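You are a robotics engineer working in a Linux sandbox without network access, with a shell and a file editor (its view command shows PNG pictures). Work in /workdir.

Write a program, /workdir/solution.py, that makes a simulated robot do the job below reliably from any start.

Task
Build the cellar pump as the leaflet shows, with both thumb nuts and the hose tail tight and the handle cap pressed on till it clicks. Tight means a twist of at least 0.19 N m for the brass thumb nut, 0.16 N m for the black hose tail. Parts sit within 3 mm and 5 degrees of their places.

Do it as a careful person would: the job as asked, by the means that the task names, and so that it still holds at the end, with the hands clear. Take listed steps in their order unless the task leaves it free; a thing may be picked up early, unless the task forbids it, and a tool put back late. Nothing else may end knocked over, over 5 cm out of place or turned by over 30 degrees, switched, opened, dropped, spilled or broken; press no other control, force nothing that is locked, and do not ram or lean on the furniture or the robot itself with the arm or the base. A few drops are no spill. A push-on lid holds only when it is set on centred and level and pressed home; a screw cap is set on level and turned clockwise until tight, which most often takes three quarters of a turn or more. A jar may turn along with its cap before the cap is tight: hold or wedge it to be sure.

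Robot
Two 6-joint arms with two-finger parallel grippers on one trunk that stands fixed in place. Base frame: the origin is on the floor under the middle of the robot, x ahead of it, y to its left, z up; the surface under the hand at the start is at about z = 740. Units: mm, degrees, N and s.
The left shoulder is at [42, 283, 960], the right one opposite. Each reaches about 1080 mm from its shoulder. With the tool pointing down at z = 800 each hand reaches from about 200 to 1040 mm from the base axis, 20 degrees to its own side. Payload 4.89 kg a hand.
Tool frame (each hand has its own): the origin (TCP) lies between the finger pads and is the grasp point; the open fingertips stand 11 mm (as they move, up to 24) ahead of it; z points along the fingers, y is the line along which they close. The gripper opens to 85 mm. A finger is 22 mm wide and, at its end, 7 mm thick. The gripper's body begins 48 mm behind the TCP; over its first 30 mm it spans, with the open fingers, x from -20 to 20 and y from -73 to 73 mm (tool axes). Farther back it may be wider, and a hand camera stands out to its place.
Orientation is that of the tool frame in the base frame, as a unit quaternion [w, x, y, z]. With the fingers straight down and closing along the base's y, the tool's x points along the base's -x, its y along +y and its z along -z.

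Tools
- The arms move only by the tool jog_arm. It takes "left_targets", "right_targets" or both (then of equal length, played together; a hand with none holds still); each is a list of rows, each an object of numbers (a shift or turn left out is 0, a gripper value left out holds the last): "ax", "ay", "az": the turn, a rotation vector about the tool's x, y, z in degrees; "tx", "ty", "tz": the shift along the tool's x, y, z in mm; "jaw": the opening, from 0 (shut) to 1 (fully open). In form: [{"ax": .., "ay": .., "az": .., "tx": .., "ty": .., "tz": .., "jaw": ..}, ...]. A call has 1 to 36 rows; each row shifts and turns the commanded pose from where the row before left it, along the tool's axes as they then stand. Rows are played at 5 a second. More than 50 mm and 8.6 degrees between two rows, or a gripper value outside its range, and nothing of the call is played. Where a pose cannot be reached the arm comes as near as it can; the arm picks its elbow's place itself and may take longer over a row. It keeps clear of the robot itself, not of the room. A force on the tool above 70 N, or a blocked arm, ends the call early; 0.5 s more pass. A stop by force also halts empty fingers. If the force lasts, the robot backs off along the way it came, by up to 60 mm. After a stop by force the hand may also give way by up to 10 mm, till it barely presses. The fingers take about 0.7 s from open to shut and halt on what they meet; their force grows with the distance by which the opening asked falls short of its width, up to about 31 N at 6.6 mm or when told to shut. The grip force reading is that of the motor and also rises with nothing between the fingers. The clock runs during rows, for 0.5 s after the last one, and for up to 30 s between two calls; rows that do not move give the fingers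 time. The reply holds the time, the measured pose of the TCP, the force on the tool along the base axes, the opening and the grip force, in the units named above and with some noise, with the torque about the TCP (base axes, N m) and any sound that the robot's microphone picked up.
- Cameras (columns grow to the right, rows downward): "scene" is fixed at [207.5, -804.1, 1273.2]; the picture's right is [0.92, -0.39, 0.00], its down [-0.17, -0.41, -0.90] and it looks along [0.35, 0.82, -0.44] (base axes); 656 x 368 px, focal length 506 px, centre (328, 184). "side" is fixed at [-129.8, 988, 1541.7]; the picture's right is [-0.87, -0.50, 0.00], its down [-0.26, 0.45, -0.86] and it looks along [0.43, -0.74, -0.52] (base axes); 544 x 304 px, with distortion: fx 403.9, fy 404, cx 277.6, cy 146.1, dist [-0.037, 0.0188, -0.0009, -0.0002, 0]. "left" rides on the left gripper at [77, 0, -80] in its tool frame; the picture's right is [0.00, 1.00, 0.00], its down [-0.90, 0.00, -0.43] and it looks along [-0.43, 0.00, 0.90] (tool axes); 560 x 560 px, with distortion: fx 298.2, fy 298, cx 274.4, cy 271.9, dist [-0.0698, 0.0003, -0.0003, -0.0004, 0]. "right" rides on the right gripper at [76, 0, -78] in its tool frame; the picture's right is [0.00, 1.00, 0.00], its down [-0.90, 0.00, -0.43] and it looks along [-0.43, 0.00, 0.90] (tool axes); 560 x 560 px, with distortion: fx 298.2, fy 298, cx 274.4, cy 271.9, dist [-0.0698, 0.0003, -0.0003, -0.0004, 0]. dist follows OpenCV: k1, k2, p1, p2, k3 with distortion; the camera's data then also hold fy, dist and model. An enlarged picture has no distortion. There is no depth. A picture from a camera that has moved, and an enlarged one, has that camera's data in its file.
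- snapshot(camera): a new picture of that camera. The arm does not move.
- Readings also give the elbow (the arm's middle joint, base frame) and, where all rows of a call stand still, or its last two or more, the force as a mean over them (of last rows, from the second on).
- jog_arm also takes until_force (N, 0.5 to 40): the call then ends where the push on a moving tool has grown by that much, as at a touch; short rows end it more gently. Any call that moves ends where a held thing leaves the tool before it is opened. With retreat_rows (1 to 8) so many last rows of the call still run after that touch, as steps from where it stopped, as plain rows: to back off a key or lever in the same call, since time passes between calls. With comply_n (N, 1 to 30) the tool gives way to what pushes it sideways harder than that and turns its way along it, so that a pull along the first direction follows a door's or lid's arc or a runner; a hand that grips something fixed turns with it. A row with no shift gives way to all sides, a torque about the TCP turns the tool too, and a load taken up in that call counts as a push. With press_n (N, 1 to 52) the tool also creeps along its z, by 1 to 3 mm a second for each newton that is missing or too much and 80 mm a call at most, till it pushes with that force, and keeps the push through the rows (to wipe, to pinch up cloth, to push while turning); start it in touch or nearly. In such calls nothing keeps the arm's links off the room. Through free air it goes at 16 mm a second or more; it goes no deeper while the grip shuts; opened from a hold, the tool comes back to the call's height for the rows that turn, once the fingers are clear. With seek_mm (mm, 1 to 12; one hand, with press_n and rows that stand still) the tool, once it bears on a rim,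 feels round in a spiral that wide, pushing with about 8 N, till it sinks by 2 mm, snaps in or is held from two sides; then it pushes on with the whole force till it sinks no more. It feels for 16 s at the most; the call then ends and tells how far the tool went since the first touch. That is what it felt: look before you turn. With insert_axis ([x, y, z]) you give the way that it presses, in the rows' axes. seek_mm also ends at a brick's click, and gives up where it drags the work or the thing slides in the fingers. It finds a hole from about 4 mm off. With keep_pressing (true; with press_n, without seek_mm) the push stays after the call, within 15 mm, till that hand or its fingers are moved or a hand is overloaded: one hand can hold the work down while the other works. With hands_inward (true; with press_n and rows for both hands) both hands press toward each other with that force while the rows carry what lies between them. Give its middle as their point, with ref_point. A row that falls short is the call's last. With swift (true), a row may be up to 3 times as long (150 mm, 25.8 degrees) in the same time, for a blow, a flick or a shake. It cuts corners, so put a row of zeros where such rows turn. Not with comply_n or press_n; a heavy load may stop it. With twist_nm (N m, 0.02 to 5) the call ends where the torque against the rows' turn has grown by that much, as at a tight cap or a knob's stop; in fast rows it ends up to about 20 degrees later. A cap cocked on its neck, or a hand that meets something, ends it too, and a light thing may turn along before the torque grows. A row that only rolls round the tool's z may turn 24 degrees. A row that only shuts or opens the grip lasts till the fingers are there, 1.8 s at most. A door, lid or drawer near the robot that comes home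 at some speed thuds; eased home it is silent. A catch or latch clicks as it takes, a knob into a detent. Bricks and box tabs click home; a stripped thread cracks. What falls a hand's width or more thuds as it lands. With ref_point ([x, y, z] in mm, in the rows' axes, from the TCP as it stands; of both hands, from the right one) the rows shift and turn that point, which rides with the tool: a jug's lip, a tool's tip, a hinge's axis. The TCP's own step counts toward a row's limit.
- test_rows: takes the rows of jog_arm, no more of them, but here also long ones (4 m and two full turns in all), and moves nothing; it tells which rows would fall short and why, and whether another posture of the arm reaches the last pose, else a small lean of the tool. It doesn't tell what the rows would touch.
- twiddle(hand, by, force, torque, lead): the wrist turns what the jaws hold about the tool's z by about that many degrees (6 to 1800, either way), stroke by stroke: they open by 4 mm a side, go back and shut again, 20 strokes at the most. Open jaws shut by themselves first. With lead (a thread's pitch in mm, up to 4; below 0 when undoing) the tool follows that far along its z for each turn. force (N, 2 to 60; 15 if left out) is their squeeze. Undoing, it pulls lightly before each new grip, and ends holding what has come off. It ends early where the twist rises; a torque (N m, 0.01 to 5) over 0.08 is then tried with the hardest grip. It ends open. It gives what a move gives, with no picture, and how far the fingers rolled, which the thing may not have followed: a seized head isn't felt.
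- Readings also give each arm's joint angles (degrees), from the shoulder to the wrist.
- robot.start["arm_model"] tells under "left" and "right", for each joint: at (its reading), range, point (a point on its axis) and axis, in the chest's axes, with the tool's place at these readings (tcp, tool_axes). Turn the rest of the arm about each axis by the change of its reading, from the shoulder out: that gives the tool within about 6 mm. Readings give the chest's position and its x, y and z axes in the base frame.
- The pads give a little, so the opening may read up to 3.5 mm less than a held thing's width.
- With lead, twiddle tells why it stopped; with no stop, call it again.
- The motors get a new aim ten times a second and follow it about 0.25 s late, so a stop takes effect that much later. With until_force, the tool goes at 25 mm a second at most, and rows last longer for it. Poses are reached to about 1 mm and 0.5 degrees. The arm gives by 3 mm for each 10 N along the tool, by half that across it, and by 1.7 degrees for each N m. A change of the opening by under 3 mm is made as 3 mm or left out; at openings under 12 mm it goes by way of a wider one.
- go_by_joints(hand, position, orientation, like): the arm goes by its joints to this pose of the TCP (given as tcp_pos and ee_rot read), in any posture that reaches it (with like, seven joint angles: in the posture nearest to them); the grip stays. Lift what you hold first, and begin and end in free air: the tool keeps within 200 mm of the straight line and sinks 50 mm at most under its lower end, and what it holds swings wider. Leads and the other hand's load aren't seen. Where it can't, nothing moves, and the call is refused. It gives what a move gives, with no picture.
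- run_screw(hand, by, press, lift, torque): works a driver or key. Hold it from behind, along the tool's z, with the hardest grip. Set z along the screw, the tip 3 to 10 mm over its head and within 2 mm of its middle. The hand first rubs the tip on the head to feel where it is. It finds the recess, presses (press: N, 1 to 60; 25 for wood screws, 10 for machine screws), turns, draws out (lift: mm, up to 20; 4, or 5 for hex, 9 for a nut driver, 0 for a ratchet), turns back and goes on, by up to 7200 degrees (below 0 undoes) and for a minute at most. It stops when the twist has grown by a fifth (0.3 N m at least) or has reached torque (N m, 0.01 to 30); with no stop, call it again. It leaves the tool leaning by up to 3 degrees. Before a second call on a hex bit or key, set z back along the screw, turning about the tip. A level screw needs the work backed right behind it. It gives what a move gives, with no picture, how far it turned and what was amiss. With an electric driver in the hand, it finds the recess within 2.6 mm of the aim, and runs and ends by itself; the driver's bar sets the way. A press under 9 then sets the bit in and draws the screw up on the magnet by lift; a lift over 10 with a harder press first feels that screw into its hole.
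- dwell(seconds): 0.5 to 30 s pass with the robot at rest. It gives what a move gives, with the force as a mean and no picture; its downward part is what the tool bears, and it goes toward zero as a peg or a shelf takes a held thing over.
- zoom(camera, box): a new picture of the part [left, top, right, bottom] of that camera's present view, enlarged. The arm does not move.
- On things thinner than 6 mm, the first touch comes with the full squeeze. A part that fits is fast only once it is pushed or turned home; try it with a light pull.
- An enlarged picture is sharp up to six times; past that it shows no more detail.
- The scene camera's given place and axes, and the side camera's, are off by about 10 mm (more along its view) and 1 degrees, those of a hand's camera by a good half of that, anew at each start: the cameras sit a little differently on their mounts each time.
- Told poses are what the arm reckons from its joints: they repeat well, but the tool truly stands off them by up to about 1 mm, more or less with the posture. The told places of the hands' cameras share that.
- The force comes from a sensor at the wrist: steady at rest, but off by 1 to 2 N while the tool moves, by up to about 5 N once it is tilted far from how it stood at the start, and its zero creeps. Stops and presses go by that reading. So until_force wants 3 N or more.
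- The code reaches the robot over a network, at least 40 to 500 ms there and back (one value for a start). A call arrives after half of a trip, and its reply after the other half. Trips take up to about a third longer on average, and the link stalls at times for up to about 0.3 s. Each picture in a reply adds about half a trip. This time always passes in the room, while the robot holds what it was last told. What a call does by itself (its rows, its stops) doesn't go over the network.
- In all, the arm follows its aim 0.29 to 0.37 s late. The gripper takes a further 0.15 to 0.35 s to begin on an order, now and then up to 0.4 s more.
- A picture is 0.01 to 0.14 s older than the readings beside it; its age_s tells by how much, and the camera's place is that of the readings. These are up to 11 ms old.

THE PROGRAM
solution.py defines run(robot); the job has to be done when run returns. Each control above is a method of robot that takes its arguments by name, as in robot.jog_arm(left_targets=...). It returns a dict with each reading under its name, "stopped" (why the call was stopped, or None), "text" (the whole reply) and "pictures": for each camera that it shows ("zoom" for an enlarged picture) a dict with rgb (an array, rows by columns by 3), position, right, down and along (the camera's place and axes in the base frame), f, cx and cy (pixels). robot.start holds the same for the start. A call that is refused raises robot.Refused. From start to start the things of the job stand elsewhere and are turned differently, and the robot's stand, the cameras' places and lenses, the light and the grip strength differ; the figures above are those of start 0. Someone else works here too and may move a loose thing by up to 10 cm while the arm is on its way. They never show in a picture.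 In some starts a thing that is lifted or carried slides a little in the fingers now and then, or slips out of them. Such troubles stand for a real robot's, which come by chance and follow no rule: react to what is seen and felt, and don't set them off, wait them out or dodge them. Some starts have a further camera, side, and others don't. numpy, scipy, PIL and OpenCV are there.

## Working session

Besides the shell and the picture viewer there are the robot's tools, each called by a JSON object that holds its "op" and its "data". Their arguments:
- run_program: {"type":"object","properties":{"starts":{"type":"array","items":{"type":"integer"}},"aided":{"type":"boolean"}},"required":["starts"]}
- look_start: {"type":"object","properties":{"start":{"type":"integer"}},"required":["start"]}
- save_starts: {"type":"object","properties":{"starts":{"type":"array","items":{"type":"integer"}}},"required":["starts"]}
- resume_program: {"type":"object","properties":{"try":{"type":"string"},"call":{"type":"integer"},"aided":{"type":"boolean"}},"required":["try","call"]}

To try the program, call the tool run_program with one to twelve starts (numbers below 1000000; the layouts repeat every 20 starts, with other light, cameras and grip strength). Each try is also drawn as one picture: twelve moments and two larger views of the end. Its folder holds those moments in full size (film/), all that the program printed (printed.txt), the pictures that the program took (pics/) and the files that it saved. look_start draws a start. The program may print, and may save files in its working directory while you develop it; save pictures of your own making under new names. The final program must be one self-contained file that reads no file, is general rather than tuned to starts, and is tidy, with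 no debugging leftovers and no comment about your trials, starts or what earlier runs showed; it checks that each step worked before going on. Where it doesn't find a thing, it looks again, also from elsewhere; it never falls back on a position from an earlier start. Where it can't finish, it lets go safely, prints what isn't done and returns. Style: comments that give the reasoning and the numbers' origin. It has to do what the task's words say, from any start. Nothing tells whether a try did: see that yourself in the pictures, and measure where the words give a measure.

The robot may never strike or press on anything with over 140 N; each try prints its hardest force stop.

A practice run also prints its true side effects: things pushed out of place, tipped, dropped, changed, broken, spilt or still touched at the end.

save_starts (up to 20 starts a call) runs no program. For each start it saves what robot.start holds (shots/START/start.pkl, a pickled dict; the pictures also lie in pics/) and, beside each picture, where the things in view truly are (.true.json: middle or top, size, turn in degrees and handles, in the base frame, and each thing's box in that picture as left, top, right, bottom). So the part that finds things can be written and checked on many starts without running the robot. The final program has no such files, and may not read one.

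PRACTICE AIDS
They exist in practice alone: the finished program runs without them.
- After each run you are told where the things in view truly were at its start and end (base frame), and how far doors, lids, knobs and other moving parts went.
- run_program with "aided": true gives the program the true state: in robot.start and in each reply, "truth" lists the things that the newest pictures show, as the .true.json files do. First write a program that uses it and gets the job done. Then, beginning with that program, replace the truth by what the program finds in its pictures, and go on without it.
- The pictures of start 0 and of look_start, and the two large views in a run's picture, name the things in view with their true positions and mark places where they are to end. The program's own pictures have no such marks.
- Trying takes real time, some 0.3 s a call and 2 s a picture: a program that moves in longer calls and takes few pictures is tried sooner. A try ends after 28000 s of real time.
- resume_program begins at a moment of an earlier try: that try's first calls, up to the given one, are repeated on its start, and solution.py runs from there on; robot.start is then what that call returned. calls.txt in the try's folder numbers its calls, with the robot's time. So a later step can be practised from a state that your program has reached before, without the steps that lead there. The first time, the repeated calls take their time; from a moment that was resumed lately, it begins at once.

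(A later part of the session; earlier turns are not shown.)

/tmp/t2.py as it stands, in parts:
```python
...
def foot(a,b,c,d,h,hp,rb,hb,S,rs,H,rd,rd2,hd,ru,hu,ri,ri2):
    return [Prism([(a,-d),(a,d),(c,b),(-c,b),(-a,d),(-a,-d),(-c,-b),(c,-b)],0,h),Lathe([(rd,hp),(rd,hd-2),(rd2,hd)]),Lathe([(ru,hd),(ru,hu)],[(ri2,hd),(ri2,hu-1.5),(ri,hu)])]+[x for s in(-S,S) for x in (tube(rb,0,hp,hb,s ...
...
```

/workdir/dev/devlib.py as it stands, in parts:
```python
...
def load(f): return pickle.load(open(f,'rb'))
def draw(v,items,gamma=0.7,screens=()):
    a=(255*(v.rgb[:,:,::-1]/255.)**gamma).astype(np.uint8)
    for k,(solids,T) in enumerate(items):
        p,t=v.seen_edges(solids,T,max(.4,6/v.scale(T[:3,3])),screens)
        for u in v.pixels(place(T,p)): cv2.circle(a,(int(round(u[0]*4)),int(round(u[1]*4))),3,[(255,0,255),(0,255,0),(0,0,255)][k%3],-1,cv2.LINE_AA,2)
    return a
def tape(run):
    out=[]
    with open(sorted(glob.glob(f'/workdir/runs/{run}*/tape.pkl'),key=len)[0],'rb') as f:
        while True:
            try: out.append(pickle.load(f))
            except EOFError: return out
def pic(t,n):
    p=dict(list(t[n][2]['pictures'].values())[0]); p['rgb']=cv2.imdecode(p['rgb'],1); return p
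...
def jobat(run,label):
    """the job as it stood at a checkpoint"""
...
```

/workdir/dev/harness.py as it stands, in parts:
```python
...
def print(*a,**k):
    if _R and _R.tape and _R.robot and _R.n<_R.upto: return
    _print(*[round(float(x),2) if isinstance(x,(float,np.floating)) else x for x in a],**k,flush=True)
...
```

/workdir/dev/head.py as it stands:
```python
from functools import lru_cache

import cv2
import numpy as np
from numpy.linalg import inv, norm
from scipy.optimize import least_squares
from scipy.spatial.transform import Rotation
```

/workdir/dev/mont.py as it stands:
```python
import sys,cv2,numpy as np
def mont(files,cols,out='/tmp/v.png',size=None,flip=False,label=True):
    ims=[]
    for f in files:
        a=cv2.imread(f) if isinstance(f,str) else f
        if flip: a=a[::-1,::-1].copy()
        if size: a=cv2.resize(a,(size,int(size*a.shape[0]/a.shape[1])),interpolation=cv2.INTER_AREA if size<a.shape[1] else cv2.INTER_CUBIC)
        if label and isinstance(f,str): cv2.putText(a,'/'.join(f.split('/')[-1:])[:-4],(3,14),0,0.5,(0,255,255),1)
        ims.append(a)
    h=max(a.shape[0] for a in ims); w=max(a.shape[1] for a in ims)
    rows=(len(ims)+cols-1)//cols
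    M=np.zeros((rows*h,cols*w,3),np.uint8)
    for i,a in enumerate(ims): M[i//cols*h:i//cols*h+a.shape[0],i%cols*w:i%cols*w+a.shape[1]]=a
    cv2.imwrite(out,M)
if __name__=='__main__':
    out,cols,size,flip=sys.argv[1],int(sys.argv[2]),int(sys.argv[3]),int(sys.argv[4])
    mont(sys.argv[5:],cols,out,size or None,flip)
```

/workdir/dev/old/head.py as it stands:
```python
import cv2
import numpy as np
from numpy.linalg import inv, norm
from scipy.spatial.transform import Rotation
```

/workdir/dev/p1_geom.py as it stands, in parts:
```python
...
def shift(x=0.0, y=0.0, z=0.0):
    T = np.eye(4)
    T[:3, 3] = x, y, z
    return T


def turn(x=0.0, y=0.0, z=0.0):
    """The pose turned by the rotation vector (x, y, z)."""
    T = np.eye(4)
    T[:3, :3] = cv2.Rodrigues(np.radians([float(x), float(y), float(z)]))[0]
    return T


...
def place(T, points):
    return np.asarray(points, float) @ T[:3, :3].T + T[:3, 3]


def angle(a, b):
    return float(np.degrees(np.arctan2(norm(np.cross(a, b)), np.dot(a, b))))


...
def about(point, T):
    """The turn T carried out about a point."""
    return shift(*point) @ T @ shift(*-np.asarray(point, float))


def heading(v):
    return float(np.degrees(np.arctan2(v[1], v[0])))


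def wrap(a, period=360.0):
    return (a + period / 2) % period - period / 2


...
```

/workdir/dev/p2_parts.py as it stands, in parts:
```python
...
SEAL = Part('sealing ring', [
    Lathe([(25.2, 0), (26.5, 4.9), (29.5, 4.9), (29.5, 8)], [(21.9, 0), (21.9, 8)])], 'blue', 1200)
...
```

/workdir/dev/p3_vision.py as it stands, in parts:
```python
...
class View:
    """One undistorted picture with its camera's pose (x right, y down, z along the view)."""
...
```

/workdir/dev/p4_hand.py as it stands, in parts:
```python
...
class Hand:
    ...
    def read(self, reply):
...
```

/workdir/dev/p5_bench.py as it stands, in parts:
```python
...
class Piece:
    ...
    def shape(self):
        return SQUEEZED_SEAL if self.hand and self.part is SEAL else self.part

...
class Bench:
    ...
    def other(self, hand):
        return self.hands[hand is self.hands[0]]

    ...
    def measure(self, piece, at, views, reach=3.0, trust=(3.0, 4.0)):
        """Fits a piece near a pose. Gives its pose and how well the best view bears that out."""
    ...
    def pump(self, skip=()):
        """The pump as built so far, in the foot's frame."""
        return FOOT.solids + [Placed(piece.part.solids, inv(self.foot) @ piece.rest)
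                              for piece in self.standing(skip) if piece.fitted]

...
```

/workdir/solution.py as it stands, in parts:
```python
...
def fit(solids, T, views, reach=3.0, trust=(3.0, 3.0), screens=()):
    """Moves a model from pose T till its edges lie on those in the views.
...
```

View /workdir/start0/pics/000_scene.png

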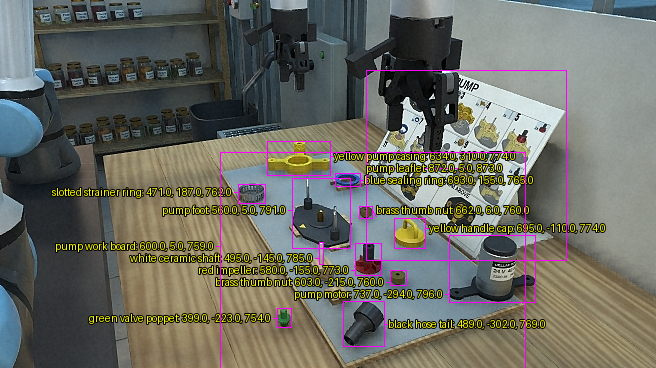

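```bash
cd /workdir; cat > /tmp/l.py <<'E'
exec(open('/workdir/dev/devlib.py').read())
import json
for k in range(20):
    s=load(f'shots/{k}/start.pkl')
    d={}
    th=[]
    for f in glob.glob(f'shots/{k}/pics/*.true.json'):
        x=json.load(open(f)); x=x['things'] if isinstance(x,dict) else x
        for t in x:
            if not any(t['name']==u['name'] and t['centre']==u['centre'] for u in th): th.append(t)
    f=[t for t in th if t['name']=='pump foot'][0]; F=shift(*f['centre'][:2],752)@turn(z=f['yaw'])
    out=[]
    for n,a in (('slotted','str'),('yellow pump','cas'),('red','imp'),('blue','seal'),('pump motor','mot'),('brass','nut'),('green','pop'),('black hose','tail'),('yellow handle','cap')):
        for t in th:
            if t['name'].startswith(n):
                p=place(inv(F),t['centre']); out.append(f"{a} {p[0]:.0f},{p[1]:.0f}"+(f"/t{t['tilt']}" if t['tilt'] else '')+(f"y{wrap(t['yaw']+90):.0f}" if a in('cas','mot','tail') else ''))
    print(k,f['centre'][:2],f['yaw'],'side' in s['pictures'],np.round(s['pictures']['scene']['position']),s['pictures']['scene']['rgb'].shape[1],round(s['pictures']['scene']['f']),' | '.join(out))
E
python3 /tmp/l.py
```

```text
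0 [560.0, 5.0] -90.0 True [ 208. -804. 1273.] 656 506 str -182,-89 | cas -305,74y-114 | imp 160,20 | seal -150,133 | mot 299,177y-98 | nut -1,102 | nut 220,43 | pop 228,-161 | tail 307,-71/t104y-64 | cap 115,135
1 [560.0, -95.0] -90.0 True [ 276.  805. 1153.] 656 506 str -218,-104 | cas -318,72y118 | imp 203,24 | seal -150,133 | mot 304,167y113 | nut -86,186 | nut -58,108 | pop 344,-69 | tail 272,-56/t104y13 | cap 189,164
2 [560.0, 55.0] -90.0 True [  40.  864. 1101.] 656 506 str -164,-27 | cas -310,7y-123 | imp 160,20 | seal -150,133 | mot 329,127y46 | nut -71,160 | nut -12,115 | pop 284,-118 | tail 344,-21/t113y-45 | cap 68,147
3 [660.0, 5.0] -90.0 True [  97. -746. 1216.] 656 506 str -183,-102 | cas -331,69y91 | imp 204,146 | seal -150,133 | mot 369,79/t8y16 | nut -223,31 | nut -133,72 | pop 259,-107 | tail 139,-164/t104y-116 | cap 115,135
4 [660.0, 5.0] -90.0 True [ 325.  762. 1304.] 656 506 str -172,-112 | cas -266,94y-88 | imp 129,14 | seal -150,133 | mot 319,170y-21 | nut -53,171 | nut 32,140 | pop 210,-111 | tail 237,-22/t104y-82 | cap 146,171
5 [610.0, 55.0] -90.0 True [ 111.  825. 1098.] 656 506 str -157,-134/t17 | cas -328,17y-78 | imp -38,161 | seal -150,133 | mot 374,32/t15y-84 | nut -211,131 | nut -110,41 | pop 185,-38 | tail 324,-120/t83y-18 | cap 223,100
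6 [710.0, -45.0] -90.0 True [ 204.  725. 1307.] 656 506 str -206,-105 | cas -329,71y60 | imp 154,133 | seal -150,133 | mot 322,127y121 | nut -56,155 | nut 216,139 | pop 198,-137 | tail 270,-88/t104y-173 | cap 68,111
7 [610.0, 55.0] -90.0 True [ 247.  898. 1152.] 656 504 str -174,-86 | cas -336,17y17 | imp 181,27 | seal -150,133 | mot 250,115y0 | nut 3,84 | nut -59,152 | pop 211,-40 | tail 276,-82/t104y44 | cap 54,160
8 [560.0, -95.0] -90.0 True [ 352.  778. 1073.] 656 506 str -200,-88 | cas -297,98y75 | imp 185,3 | seal -150,133 | mot 338,127y-22 | nut 21,137 | nut 15,88 | pop 222,-103 | tail 316,-43/t104y113 | cap 109,107
9 [560.0, 5.0] -90.0 True [ 147.  816. 1118.] 656 506 str -259,-87 | cas -305,107y14 | imp 131,10 | seal -150,133 | mot 311,122y178 | nut -41,81 | nut -111,60 | pop 254,-97 | tail 146,-159/t104y-155 | cap 83,144
10 [610.0, 5.0] -90.0 True [ 171.  809. 1135.] 656 506 str -158,-124/t25 | cas -292,39y145 | imp 173,5 | seal -150,133 | mot 319,112y-15 | nut -88,110 | nut -59,176 | pop 370,-43/t90 | tail 158,-129/t86y-121 | cap 73,107
11 [560.0, -45.0] -90.0 True [ 352.  821. 1101.] 656 506 str -178,-129/t21 | cas -341,35y17 | imp 222,21 | seal -150,133 | mot 272,125y3 | nut -128,22 | nut -37,131 | pop 190,-74 | tail 418,-72/t104y-38 | cap 91,107
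12 [710.0, -45.0] -90.0 True [  332. -1233.  1317.] 656 506 str -181,-65 | cas -342,9y-111 | imp 134,70 | seal -150,133 | mot 313,53y-24 | nut -63,114 | nut 18,96 | pop 200,-159 | tail 435,-129/t103y133 | cap 111,157
13 [660.0, 5.0] -90.0 True [ 353. -860. 1260.] 656 506 str -157,-135/t17 | cas -290,5y86 | imp -41,107 | seal -150,133 | mot 363,75/t12y-130 | nut 220,178 | nut 51,81 | pop 232,-27 | tail 212,-160/t104y-151 | cap 146,114
14 [560.0, 105.0] -90.0 True [  21. -684. 1065.] 656 506 str -174,-51 | cas -314,37y67 | imp 183,10 | seal -150,133 | mot 325,140y174 | nut -72,90 | nut 81,90 | pop 187,-110 | tail 232,-121/t82y-168 | cap 183,133
15 [660.0, -45.0] -90.0 True [ 106. -866. 1102.] 656 506 str -198,-16 | cas -322,94y-99 | imp 187,26 | seal -150,133 | mot 328,169y42 | nut 43,153 | nut 185,178 | pop 251,-150 | tail 322,-106/t104y64 | cap 115,135
16 [710.0, -45.0] -90.0 True [ 358. -869. 1215.] 656 506 str -165,-128/t21 | cas -286,5y164 | imp 189,80 | seal -150,133 | mot 299,123y-123 | nut -76,92 | nut 91,92 | pop 266,-101 | tail 343,-19/t104y-107 | cap 175,162
17 [660.0, -45.0] -90.0 True [  88. 1020. 1253.] 656 506 str -202,-86 | cas -329,39y97 | imp 164,55 | seal -150,133 | mot 335,21y116 | nut -211,146 | nut -58,111 | pop 234,-15 | tail 206,-132/t122y-124 | cap 33,172
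18 [660.0, 105.0] -90.0 True [ 252.  961. 1133.] 656 506 str -216,-112 | cas -340,1y-98 | imp 160,20 | seal -150,133 | mot 343,121y104 | nut 28,96 | nut -209,185 | pop 215,-104 | tail 317,-104/t104y174 | cap 220,122
19 [710.0, 5.0] -90.0 True [  68. -674. 1221.] 656 506 str -173,-112 | cas -357,17/t14y-39 | imp 160,20 | seal -150,133 | mot 316,76y147 | nut 0,93 | nut 196,114 | pop 200,-164 | tail 310,-137/t87y158 | cap 123,118
```

```bash
cd /workdir; python3 - <<'E'
exec(open('/workdir/dev/devlib.py').read())
t=tape('015_start0')
for i,(n,kw,r) in enumerate(t):
    print(i,n,{k:(v if not isinstance(v,list) or len(v)<5 else len(v)) for k,v in kw.items()},r.get('t'),[ (k,cv2.imdecode(p['rgb'],1).shape,round(p['f'])) for k,p in r.get('pictures',{}).items()])
print(t[1][2]['text'])
print(t[2][2]['text'])
E
cat runs/015_start0/printed.txt; head -30 runs/015_start0/calls.txt | cut -c1-200
```

```text
0 start {} 0.0 [('scene', (368, 656, 3), 506), ('right', (560, 560, 3), 298), ('left', (560, 560, 3), 298), ('side', (304, 544, 3), 404)]
1 jog_arm {'swift': True, 'right_targets': 6, 'left_targets': 6} 2.2 []
2 zoom {'camera': 'right', 'box': [0, 0, 320, 320]} None [('zoom', (560, 560, 3), 443)]
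3 zoom {'camera': 'right', 'box': [240, 0, 560, 320]} None [('zoom', (560, 560, 3), 433)]
4 zoom {'camera': 'right', 'box': [0, 0, 200, 200]} None [('zoom', (560, 560, 3), 660)]
5 zoom {'camera': 'right', 'box': [0, 150, 200, 350]} None [('zoom', (560, 560, 3), 745)]
6 zoom {'camera': 'right', 'box': [180, 0, 380, 200]} None [('zoom', (560, 560, 3), 750)]
7 zoom {'camera': 'right', 'box': [180, 150, 380, 350]} None [('zoom', (560, 560, 3), 818)]
8 zoom {'camera': 'right', 'box': [360, 0, 560, 200]} None [('zoom', (560, 560, 3), 637)]
9 zoom {'camera': 'right', 'box': [360, 150, 560, 350]} None [('zoom', (560, 560, 3), 731)]
10 zoom {'camera': 'left', 'box': [0, 0, 320, 320]} None [('zoom', (560, 560, 3), 443)]
11 zoom {'camera': 'left', 'box': [240, 0, 560, 320]} None [('zoom', (560, 560, 3), 433)]
12 zoom {'camera': 'left', 'box': [0, 0, 200, 200]} None [('zoom', (560, 560, 3), 660)]
13 zoom {'camera': 'left', 'box': [0, 150, 200, 350]} None [('zoom', (560, 560, 3), 745)]
14 zoom {'camera': 'left', 'box': [180, 0, 380, 200]} None [('zoom', (560, 560, 3), 750)]
15 zoom {'camera': 'left', 'box': [180, 150, 380, 350]} None [('zoom', (560, 560, 3), 818)]
16 zoom {'camera': 'left', 'box': [360, 0, 560, 200]} None [('zoom', (560, 560, 3), 637)]
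17 zoom {'camera': 'left', 'box': [360, 150, 560, 350]} None [('zoom', (560, 560, 3), 731)]
t: 2.2
left_tcp_pos: [569.7, 240.3, 1129.6]
left_ee_rot: [0.0, 0.0, 1.0, 0.0]
left_ft_force: [0.1, 0.2, 0.6]
left_ft_torque: [-0.03, -0.02, -0.01]
left_finger_gap: 85.1
left_gripper_force: 0.0
left_joint angles: [5.1, 4.3, 0.0, 87.5, 91.8, 90.0, 5.1]
left_elbow: [91.0, 409.8, 1384.0]
right_tcp_pos: [569.7, -239.8, 1130.0]
right_ee_rot: [0.0, 0.0, 1.0, 0.0]
right_ft_force: [0.0, -0.3, -0.6]
right_ft_torque: [0.04, 0.0, -0.01]
right_finger_gap: 85.1
right_gripper_force: 0.1
right_joint angles: [5.1, 4.3, 0.0, 87.4, 91.7, 90.0, 5.1]
right_elbow: [90.9, -410.0, 1384.1]
left joints allow a turn about the tool's z of: [180.0, -170.0]
right joints allow a turn about the tool's z of: [170.0, -180.0]
chest position: [-0.0, -0.1, 960.0]
chest axes: [[1.0, 0.0, 0.0], [0.0, 1.0, 0.0], [0.0, 0.0, 1.0]]
1.48 times; it has an f, cx and cy of its own
#1 at 2.2 [array([ 569.7, -239.8, 1130. ,    0. ,    0. ,    0. ]), array([ 569.7,  240.3, 1129.6,    0. ,    0. ,    0. ])] 1.97
cpu 0.61
Traceback (most recent call last):
  File "solution.py", line 1266, in run
    try: _run(_R)
         ~~~~^^^^
  File "solution.py", line 1188, in run
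    log('pics',robot.last['t'],_time.time()-t0)
               ~~~~~~~~~~^^^^^
KeyError: 't'
1 2.2 s jog_arm
2 2.4 s zoom
3 2.7 s zoom
4 3.1 s zoom
5 3.4 s zoom
6 3.8 s zoom
7 4.1 s zoom
8 4.5 s zoom
9 4.8 s zoom
10 5.2 s zoom
11 5.5 s zoom
12 5.9 s zoom
13 6.2 s zoom
14 6.6 s zoom
15 6.9 s zoom
16 7.3 s zoom
17 7.6 s zoom
```

```bash
cd /workdir; grep -c twiddle runs/*/calls.txt | grep -v ':0'; cut -c1-190 runs/011_start4/printed.txt | head -150
```

```text
#3 calibrate right [652.62   5.88 758.16] [ -0.07   0.27 -90.32] 0.73
#5 calibrate right [653.3    5.65 757.6 ] [ -0.06   0.2  -90.33] 0.72
#7 calibrate right [652.98   6.01 753.24] [  0.26   0.18 -90.22] 0.64
#9 calibrate right [652.81   3.61 757.43] [ -0.45   0.14 -90.1 ] 0.66
#11 calibrate right [660.    11.5  757.41] [  0.23  -0.17 -90.33] 0.75
#13 calibrate right [657.33  -2.47 758.04] [ -0.57  -0.09 -90.31] 0.74
#13   correction [-0.12  4.32  5.63 -0.24 -0.01 -0.59] foot [660.58   4.21 754.3 ] [ -0.12  -0.25 -89.79] cost 14.48
#17   touch [661.2   4.1 810.5] [-0.4 -0.5  1. ]
#17   correction [-0.23  3.43  7.38 -0.24 -0.   -0.59] foot [660.6    4.29 752.3 ] [ -0.12  -0.25 -89.79] cost 19.86
#22 calibrate left [663.46   4.69 746.05] [  0.04  -0.21 -90.03] 0.76
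#24 calibrate left [663.2    5.06 745.73] [  0.01  -0.3  -90.02] 0.77
#26 calibrate left [666.19   5.31 746.91] [  0.32  -0.41 -90.01] 0.71
#28 calibrate left [662.87   2.46 746.5 ] [  0.1    0.09 -89.87] 0.68
#30 calibrate left [660.44   2.69 745.81] [ -0.15   0.08 -90.03] 0.75
#32 calibrate left [661.31   8.4  745.35] [  0.27  -0.11 -89.99] 0.78
#32   correction [-0.35  0.6  -6.67  0.13  0.11  0.18] foot [660.21   5.66 751.87] [  0.12   0.05 -90.1 ] cost 13.57
#36   touch [660.1   5.6 809.8] [-0.5 -0.4  0.5]
#36   correction [-0.33  0.48 -6.44  0.13  0.11  0.18] foot [660.22   5.65 751.59] [  0.12   0.04 -90.1 ] cost 13.7
#### checkpoint cal call 38 cpu 5.66
#38 ===== strainer ring
#38   grip left [548.   177.   776.46   0.     0.    -6.  ] merit 14.94 of 72
#42   measure strainer ring [-171.39 -112.55   -1.52] [0.1  0.04] -5.9 [0.8]
#45   measure strainer ring [-171.43 -112.65   -1.15] [0.01 0.05] -5.9 [0.73 0.71]
#47   closed 57.9 [-0.2 -0.4  0.4]
#48   lifted 57.9 [ 0.2 -0.2 -0.9] [ 0.28  0.   24.64]
#51   watch [(np.float64(0.89), -50), (np.float64(0.86), -70), (np.float64(0.62), -90), (np.float64(0.68), -110), (np.float64(0.56), -130), (np.float64(0.3), -150)] -150.22
#53   survey left [ 0.18  0.09 -0.34] [0.03 0.09 0.1 ] 0.6
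#54   survey right [ 1.89 -1.39  0.14] [ 0.03 -0.25  0.37] 0.54
#54   measure strainer ring [ 0.15  0.39 44.06] [-0.   -0.16] 119.8 [0.7  0.62]
#54   off [-0.36  0.22 -3.06] 0 0.16 grasp [ 0.12 -0.26 24.59] [ 0. -0. -1.]
#61   lowered [ 0.14 -0.2  -0.54] [ 0.4 -0.9  1.6] [0.13 0.05 0.02]
#64   survey left [ 0.14  0.01 -0.17] [0.08 0.05 0.16] 0.67
#65   survey right [ 1.88 -1.36  0.05] [ 0.05 -0.29  0.38] 0.56
#65   measure strainer ring [ 0.27 -0.06  9.59] [-0.16 -0.25] 119.76 [0.71 0.66]
   truth {'name': 'slotted strainer ring', 'centre': [660.0, 5.0, 772.0], 'yaw': -60.0, 'tilt': 0, 'foot_top_z': [762.0, 782.0]}
#### checkpoint 0 call 65 cpu 8.68
#65 ===== casing
#65   grip left [754.82 247.51 772.64   0.     0.    50.  ] merit 13.79 of 12
#71   measure casing [-243.12   94.52   -1.16] [0.08 0.09] -87.72 [0.75]
#74   measure casing [-243.12   94.43   -1.34] [0.03 0.12] -87.75 [0.73 0.68]
#77   closed 72.0 [-0.9 -0.5  0. ]
#78   lifted 72.0 [-0.2  0.1 -2.1] [-0.31  0.   20.52]
#81   watch [(np.float64(0.44), -50), (np.float64(0.72), -70), (np.float64(0.9), -90), (np.float64(0.85), -110), (np.float64(1.07), -130), (np.float64(1.04), -150)] -36.09
#83   survey left [-0.24  0.09  0.07] [-0.21 -0.23 -0.29] 0.56
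#84   survey right [ 1.1  -0.33  0.2 ] [-0.07 -0.3   0.29] 0.59
#84   measure casing [-0.01  0.48 86.16] [-0.37  0.03] 0.18 [0.58 0.53]
#84   off [-0.44  0.1  -2.16] -0.18 0.37 grasp [-0.24 -0.49 19.89] [-0.   -0.01 -1.  ]
#88   lowered [ 0.47 -0.09 -0.04] [-0.6 -0.9  0.3] [ 0.04 -0.09  0.03]
#91   survey left [-0.57 -0.37 -0.92] [-0.08  0.27 -0.22] 0.55
#92   survey right [ 0.45  0.53 -0.6 ] [ 0.12 -0.19  0.15] 0.39
#92   measure casing [ 0.15  0.69 29.99] [ 1.11 -0.  ] 0.11 [0.71 0.64]
   truth {'name': 'yellow pump casing', 'centre': [637.0, 5.0, 804.0], 'yaw': -90.0, 'tilt': 1, 'foot_top_z': [780.0, 827.0]}
#### checkpoint 1 call 92 cpu 11.59
#92 ===== shaft
#92   grip right [ 595.   -145.    822.61    0.      0.     -0.  ] merit 16.72 of 144
#96   measure shaft [151.25 -65.42   0.48] [-0.83 -0.16] 0.11 [0.82]
#99   measure shaft [151.25 -65.69  -0.21] [-1.52 -0.17] 0.11 [0.81 0.66]
#101   closed 6.0 [-0.3 -0.3  0.3]
#102   lifted 6.0 [-0.3  0.1  0.1] [ 0.36  0.   70.07]
#105   watch [(np.float64(1.07), 50), (np.float64(1.24), 70), (np.float64(1.3), 90), (np.float64(1.24), 110), (np.float64(1.07), 130), (np.float64(0.8), 150)] 179.96
#107   survey right [1.01 0.13 0.59] [-0.13 -0.15  0.21] 0.64
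#108   survey left [ 0.41 -0.8  -1.01] [ 0.11  0.05 -0.11] 0.61
#108   measure shaft [-1.39  0.64 42.61] [0.03 0.21] 90.01 [0.63 0.79]
#108   off [-0.61 -1.34 -2.61] 0 0.21 grasp [-0.44  0.27 69.32] [-0. -0. -1.]
#114   survey right [1.11 0.12 0.45] [-0.15 -0.16  0.23] 0.63
#115   survey left [ 0.49 -0.74 -0.98] [ 0.12  0.04 -0.1 ] 0.62
#115   measure shaft [ 0.54  0.04 40.37] [ 0.19 -0.37] 89.99 [0.59 0.76]
#115   off [-0.02  0.59 -0.37] 0 0.41 grasp [ 0.13  0.29 69.49] [-0.  0. -1.]
#118   lowered [-0.24  0.13 -0.43] [ 0.  -0.1  1.3] [ 0.05  0.   -0.03]
#121   survey right [0.81 0.32 0.52] [-0.15 -0.16  0.22] 0.66
#122   survey left [ 0.26 -0.75 -0.85] [ 0.11  0.04 -0.11] 0.59
#122   measure shaft [-0.03 -0.21 13.71] [-0.16  0.12] 90.22 [0.65 0.76]
   truth {'name': 'white ceramic shaft', 'centre': [660.0, 5.0, 799.0], 'yaw': -89.0, 'tilt': 0, 'foot_top_z': [766.0, 832.0]}
#### checkpoint 2 call 122 cpu 15.27
#122 ===== impeller
#122   grip right [ 674.   -124.    799.96    0.      0.      9.  ] merit 16.43 of 144
#127   measure impeller [129.92  14.6    0.72] [ 0.2  -0.16] -110.9 [0.72]
#130   measure impeller [129.81  14.66   0.04] [ 0.15 -0.19] -110.89 [0.59 0.62]
#132   closed 19.5 [-0.4  0.1 -0.1]
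#133   lifted 19.5 [-0.4  0.1 -0.4] [ 0.42  0.   48.19]
#136   watch [(np.float64(1.04), 50), (np.float64(1.21), 70), (np.float64(1.27), 90), (np.float64(1.22), 110), (np.float64(1.05), 130), (np.float64(0.79), 150)] -179.75
#138   survey right [0.85 0.24 0.46] [-0.13 -0.17  0.24] 0.64
#139   survey left [ 1.3  -0.85 -1.41] [ 0.03 -0.15 -0.15] 0.65
#139   measure impeller [-0.25 -0.28 88.75] [0.54 0.06] 89.64 [0.54 0.5 ]
#139   measure shaft [-0.13 -0.13 13.71] [-0.09  0.12] 90.22 [0.   0.79]
#139   off [ 0.31 -0.12 -2.75] 0 0.54 grasp [-0.09  0.26 47.5 ] [ 0.01  0.01 -1.  ]
#145   lowered [-0.34  0.23  0.16] [-0.4 -0.1  1.1] [ 0.03 -0.08  0.01]
#148   survey right [0.87 0.26 0.35] [-0.15 -0.16  0.23] 0.67
#149   survey left [ 1.04 -0.83 -1.25] [ 0.05 -0.08 -0.17] 0.56
#149   measure impeller [ 0.12 -0.32 33.63] [0.61 0.13] 89.88 [0.54 0.47]
   truth {'name': 'red impeller', 'centre': [659.0, 5.0, 807.0], 'yaw': 149.0, 'tilt': 0, 'foot_top_z': [786.0, 829.0]}
#### checkpoint 3 call 149 cpu 18.61
#149 ===== sealing ring
#149   grip left [793.   155.   784.23   0.     0.    -0.  ] merit 16.71 of 144
#154   measure sealing ring [-150.04  132.69    7.78] [-0.01  0.06] 0.1 [0.93]
#157   measure sealing ring [-149.9   132.87    7.33] [ 0.27 -0.06] 0.1 [0.82 0.81]
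#159   closed 41.1 [-0.3 -0.5  2.7]
#160   lifted 40.8 [-0.1 -0.6 -0.6] [-0.08  0.   24.19]
#163   watch [(np.float64(0.64), -50), (np.float64(0.78), -70), (np.float64(0.91), -90), (np.float64(0.78), -110), (np.float64(0.6), -130), (np.float64(0.6), -150)] -179.45
#165   survey left [ 0.24 -0.23 -0.5 ] [ 0.    0.02 -0.13] 0.64
#166   survey right [ 0.42 -1.02 -1.03] [-0.03 -0.13  0.26] 0.55
#166   measure sealing ring [ 0.1   0.06 89.66] [-0.18 -0.3 ] 90.35 [0.8 0.7]
#166   measure casing [ 0.18  0.69 29.98] [ 1.12 -0.01] 0.08 [0.75 0.72]
#166   off [-0.18  0.03 -3.66] 0 0.35 grasp [ 0.49 -0.27 23.65] [-0.    0.01 -1.  ]
#168 seal [0.25 0.38 1.86] [-0.3  0.1  0.5]
#171   survey left [ 0.34 -0.17 -0.64] [ 0.06  0.02 -0.13] 0.61
#172   survey right [ 0.5  -1.03 -1.22] [-0.07 -0.12  0.23] 0.43
#172   measure sealing ring [-0.43  0.46 48.97] [ 1.01 -0.39] 90.45 [0.82 0.84]
   truth {'name': 'blue sealing ring', 'centre': [660.0, 5.0, 805.0], 'yaw': -89.0, 'tilt': 1, 'foot_top_z': [801.0, 810.0]}
#### checkpoint 4 call 172 cpu 22.33
#172 ===== motor
#172   grip right [ 830.   -314.    825.95    0.      0.     -6.  ] merit 16.89 of 72
#177   measure motor [319.8  170.54   0.21] [-0.06 -0.15] -21.14 [0.57]
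#180   measure motor [319.54 170.65   0.26] [-0.11 -0.23] -21.19 [0.41 0.59]
#182   closed 55.5 [-0.6  0.5  0.6]
#183   lifted 55.5 [-0.6  0.  -5. ] [ 0.17  0.   74.29]
#186   watch [(np.float64(0.88), 50), (np.float64(1.12), 70), (np.float64(1.25), 90), (np.float64(1.3), 110), (np.float64(1.2), 130), (np.float64(1.0), 150)] -165.45
#188   survey right [1.01 0.19 0.32] [-0.11 -0.2   0.22] 0.64
#189   survey left [ 0.06 -0.22 -0.76] [0.21 0.11 0.02] 0.58
#189   measure motor [-1.27  0.14 86.37] [0.15 0.31] 0.22 [0.63 0.55]
#189   off [-0.12 -1.21 -0.38] -0.22 0.34 grasp [-0.4   0.38 74.42] [ 0. -0. -1.]
#191   survey right [1.14 0.06 0.56] [-0.11 -0.17  0.22] 0.64
#192   survey left [ 0.05 -0.23 -0.77] [0.2  0.12 0.02] 0.6
#192   measure motor [ 0.15  0.67 84.69] [ 0.33 -0.19] 0.21 [0.63 0.54]
#192   off [-0.65  0.2   1.31] -0.21 0.38 grasp [-0.18  0.42 73.96] [ 0. -0. -1.]
#196   lowered [ 0.58  0.13 -0.51] [-0.6 -0.1 -1.8] [ 0.05 -0.12 -0.01]
#199   survey right [ 1.5  -0.16  0.87] [-0.75 -0.3   0.27] 0.58
#200   survey left [-0.08 -0.41 -0.35] [-0.41 -0.08  0.29] 0.57
#200   measure motor [ 0.21  0.02 56.5 ] [0.73 0.12] -0.26 [0.57 0.57]
   truth {'name': 'pump motor', 'centre': [660.0, 5.0, 853.0], 'yaw': -90.0, 'tilt': 0, 'foot_top_z': [809.0, 897.0]}
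#### checkpoint 5 call 200 cpu 26.64
#200 ===== thumb nut
#200   grip left [831.    58.   781.14   0.     0.    -5.  ] merit 13.65 of 144
#204   measure thumb nut [-52.98 171.    -1.49] [-0.1   0.57] -64.9 [0.69]
#207   measure thumb nut [-53.02 170.98  -1.47] [-0.16  0.44] -64.9 [0.68 0.72]
#209   closed 26.1 [-0.4 -0.8  0.3]
#210   lifted 26.1 [ 0.1 -0.6 -0.9] [ 0.52  0.   29.54]
#213   watch [(np.float64(0.44), -50), (np.float64(0.14), -70), (np.float64(0.0), -90), (np.float64(0.0), -110), (np.float64(0.36), -130), (np.float64(0.22), -150)] 119.93
#215   survey left [ 0.36 -0.13 -0.55] [-0.35 -0.03  0.02] 0.59
#216   survey right [ 2.09 -1.47 -0.03] [-0.57 -0.36  0.41] 0.54
#216   measure thumb nut [-67.03  -0.68  86.41] [ 0.73 -0.06] 30.08 [0.63 0.59]
#216   off [ 0.7  -0.98 -2.41] 0 0.74 grasp [ 0.61  0.21 29.06] [ 0.   -0.01 -1.  ]
#219   survey left [ 0.31 -0.34 -0.24] [-0.38 -0.05  0.05] 0.59
#220   survey right [ 2.08 -1.37 -0.03] [-0.57 -0.37  0.42] 0.54
#220   measure thumb nut [-66.21  -0.34  83.71] [-0.3  -0.02] 30.05 [0.6  0.55]
#220   off [ 0.35 -0.17  0.29] 0 0.3 grasp [ 0.73 -0.09 28.48] [-0.   -0.01 -1.  ]
#### checkpoint nut call 221 cpu 30.03
cpu 29.15
```

```bash
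cd /workdir; cat > /tmp/h.py <<'E'
exec(open('/workdir/dev/devlib.py').read())
def log(*a): pass
rng=np.random.default_rng(0)
ims=[]
for lab,k,n,side,g in (('cal',0,53,'left',[0.12,-0.26,24.59]),('0',1,83,'left',[-0.24,-0.49,19.89]),('1',2,114,'right',[0.13,0.29,69.49]),('2',3,138,'right',[-0.09,0.26,47.5]),('3',4,165,'left',[0.49,-0.27,23.65]),('4',5,191,'right',[-0.18,0.42,73.96]),('5',6,219,'left',[0.73,-0.09,28.48])):
    job,t=jobat('011',lab)
    m=n
    while 't' not in t[m][2]: m-=1
    for h in job.hands: h.read(t[m][2])
    p=job.pieces[k]; hand=[h for h in job.hands if h.side==side][0]; p.hand=hand
    p.grasp=shift(*g)@turn(y=180)
    if p.part.period:
        a=heading(job.foot[:3,0])-heading((hand.tool@p.grasp)[:3,0]); p.grasp=p.grasp@turn(z=a)
    elif p.part is SEAL: p.grasp=p.grasp
    vs=[]
    t0=time.process_time()
    for h,nn in ((hand,n),(job.other(hand),n+1)):
        v=View(pic(t,nn),h.correction)
        screens=job.screens([o for o in job.pieces if o.fitted and o is not p])
        T,(s,)=fit(job.pump([p]),job.foot,[v],2.0,(1.5,0.25),screens)
        if not vs: off=job.foot@inv(T); t1=time.process_time()-t0
        v.camera=job.foot@inv(T)@v.camera; vs.append(v)
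    at=off@p.pose
    B,s=job.measure(p,at,vs,2.5,(1.5,1.5))
    t0=time.process_time(); O,s1=job.measure(p,at,vs[:1],2.5,(1.5,1.5))
    print(p.name,'own-both',(inv(off@hand.tool)@O)[:3,3]-(inv(off@hand.tool)@B)[:3,3],round(s,2),round(s1,2),'cpu',round(t1,2),round(time.process_time()-t0,2))
    ims.append(draw(vs[0],[(p.shape.solids,O)],screens=job.screens([p])))
    for d in ((0,0,3,0),(0,0,-3,0),(0,0,6,0),(3,0,0,0),(0,0,0,4),(0,0,0,-8),(2,0,4,4),(5,0,5,-8)):
        tool=off@hand.tool
        at2=tool@shift(*d[:3])@about([0,0,12],turn(y=d[3]))@inv(tool)@B
        O,s1=job.measure(p,at2,vs[:1],4,(4,6))
        print('     ',d,(inv(tool)@O)[:3,3]-(inv(tool)@B)[:3,3],round(angle(O[:3,2],B[:3,2]),1),round(s1,2))
mont(ims,4,size=480)
E
python3 /tmp/h.py
```

```text
strainer ring own-both [-0.31  0.04  0.26] 0.69 0.72 cpu 0.13 0.06
      (0, 0, 3, 0) [-0.31  0.03  0.27] 0.2 0.72
      (0, 0, -3, 0) [-0.31  0.03  0.26] 0.1 0.72
      (0, 0, 6, 0) [-0.32  0.03  0.27] 0.2 0.72
      (3, 0, 0, 0) [-0.31  0.03  0.26] 0.2 0.72
      (0, 0, 0, 4) [-0.31  0.04  0.27] 0.2 0.72
      (0, 0, 0, -8) [-0.32  0.03  0.27] 0.2 0.72
      (2, 0, 4, 4) [-0.32  0.04  0.27] 0.2 0.72
      (5, 0, 5, -8) [-0.35  0.04  0.29] 0.2 0.71
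casing own-both [-0.12  0.05  0.3 ] 0.58 0.67 cpu 0.13 0.1
      (0, 0, 3, 0) [-0.12  0.05  0.3 ] 0.6 0.67
      (0, 0, -3, 0) [-0.12  0.05  0.3 ] 0.6 0.67
      (0, 0, 6, 0) [-0.12  0.05  0.3 ] 0.6 0.67
      (3, 0, 0, 0) [-0.12  0.05  0.3 ] 0.6 0.67
      (0, 0, 0, 4) [-0.12  0.05  0.3 ] 0.6 0.67
      (0, 0, 0, -8) [-0.12  0.05  0.3 ] 0.6 0.67
      (2, 0, 4, 4) [-0.12  0.05  0.3 ] 0.6 0.67
      (5, 0, 5, -8) [-3.9  -0.31  3.09] 22.1 0.2
shaft own-both [-0.2  -0.34  0.49] 0.78 0.58 cpu 0.2 0.04
      (0, 0, 3, 0) [ 6.52 -0.31  2.39] 7.6 0.48
      (0, 0, -3, 0) [ 7.21 -0.36  0.64] 6.7 0.49
      (0, 0, 6, 0) [ 6.34 -0.32  3.39] 8.3 0.49
      (3, 0, 0, 0) [ 7.12 -0.36  0.91] 6.8 0.49
      (0, 0, 0, 4) [10.3  -0.44  1.35] 10.7 0.42
      (0, 0, 0, -8) [-0.64 -0.3   1.41] 1.0 0.59
      (2, 0, 4, 4) [ 9.94 -0.44  2.37] 11.4 0.44
      (5, 0, 5, -8) [ 6.66 -0.35  1.95] 7.3 0.5
impeller own-both [-0.07 -0.03  0.54] 0.55 0.58 cpu 0.2 0.06
      (0, 0, 3, 0) [-0.08 -0.03  0.52] 0.5 0.58
      (0, 0, -3, 0) [-0.06 -0.04  0.49] 0.4 0.58
      (0, 0, 6, 0) [-0.08 -0.03  0.55] 0.5 0.58
      (3, 0, 0, 0) [-0.07 -0.04  0.51] 0.5 0.58
      (0, 0, 0, 4) [-0.07 -0.03  0.51] 0.5 0.58
      (0, 0, 0, -8) [-0.07 -0.04  0.51] 0.4 0.58
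      (2, 0, 4, 4) [-0.07 -0.03  0.54] 0.5 0.57
      (5, 0, 5, -8) [-0.87  0.06 -1.27] 19.0 0.3
sealing ring own-both [-0.22  0.    0.31] 0.8 0.81 cpu 0.21 0.06
      (0, 0, 3, 0) [-0.24  0.    0.34] 0.4 0.81
      (0, 0, -3, 0) [-0.22  0.    0.31] 0.3 0.81
      (0, 0, 6, 0) [-0.26  0.    0.35] 0.4 0.81
      (3, 0, 0, 0) [-0.22  0.    0.31] 0.3 0.81
      (0, 0, 0, 4) [-0.22  0.    0.31] 0.3 0.81
      (0, 0, 0, -8) [-0.25  0.    0.34] 0.4 0.81
      (2, 0, 4, 4) [-0.23  0.    0.33] 0.3 0.81
      (5, 0, 5, -8) [ 7.15 -1.71 -5.36] 7.7 0.3
motor own-both [-0.07  0.02  0.14] 0.63 0.64 cpu 0.2 0.11
      (0, 0, 3, 0) [-0.07  0.02  0.14] 0.0 0.64
      (0, 0, -3, 0) [-0.07  0.02  0.14] 0.0 0.64
      (0, 0, 6, 0) [-0.2  -0.01 -0.13] 1.6 0.45
      (3, 0, 0, 0) [-0.08  0.02  0.14] 0.0 0.64
      (0, 0, 0, 4) [-0.07  0.02  0.14] 0.0 0.64
      (0, 0, 0, -8) [-9.69 -0.64 -1.59] 10.3 0.22
      (2, 0, 4, 4) [-0.07  0.02  0.14] 0.0 0.64
      (5, 0, 5, -8) [-0.22  0.12 -2.73] 4.5 0.32
thumb nut own-both [-0.07  0.03  0.29] 0.6 0.63 cpu 0.27 0.05
      (0, 0, 3, 0) [-0.1   0.05  0.37] 0.7 0.63
      (0, 0, -3, 0) [0.03 0.04 0.22] 0.8 0.63
      (0, 0, 6, 0) [-0.16  0.05  0.44] 0.7 0.63
      (3, 0, 0, 0) [0.02 0.04 0.24] 0.8 0.63
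      (0, 0, 0, 4) [0.02 0.04 0.26] 0.9 0.63
      (0, 0, 0, -8) [-0.14  0.05  0.37] 0.5 0.63
      (2, 0, 4, 4) [-0.04  0.05  0.32] 0.8 0.63
      (5, 0, 5, -8) [-1.82 -0.44 -3.48] 27.2 0.33
```

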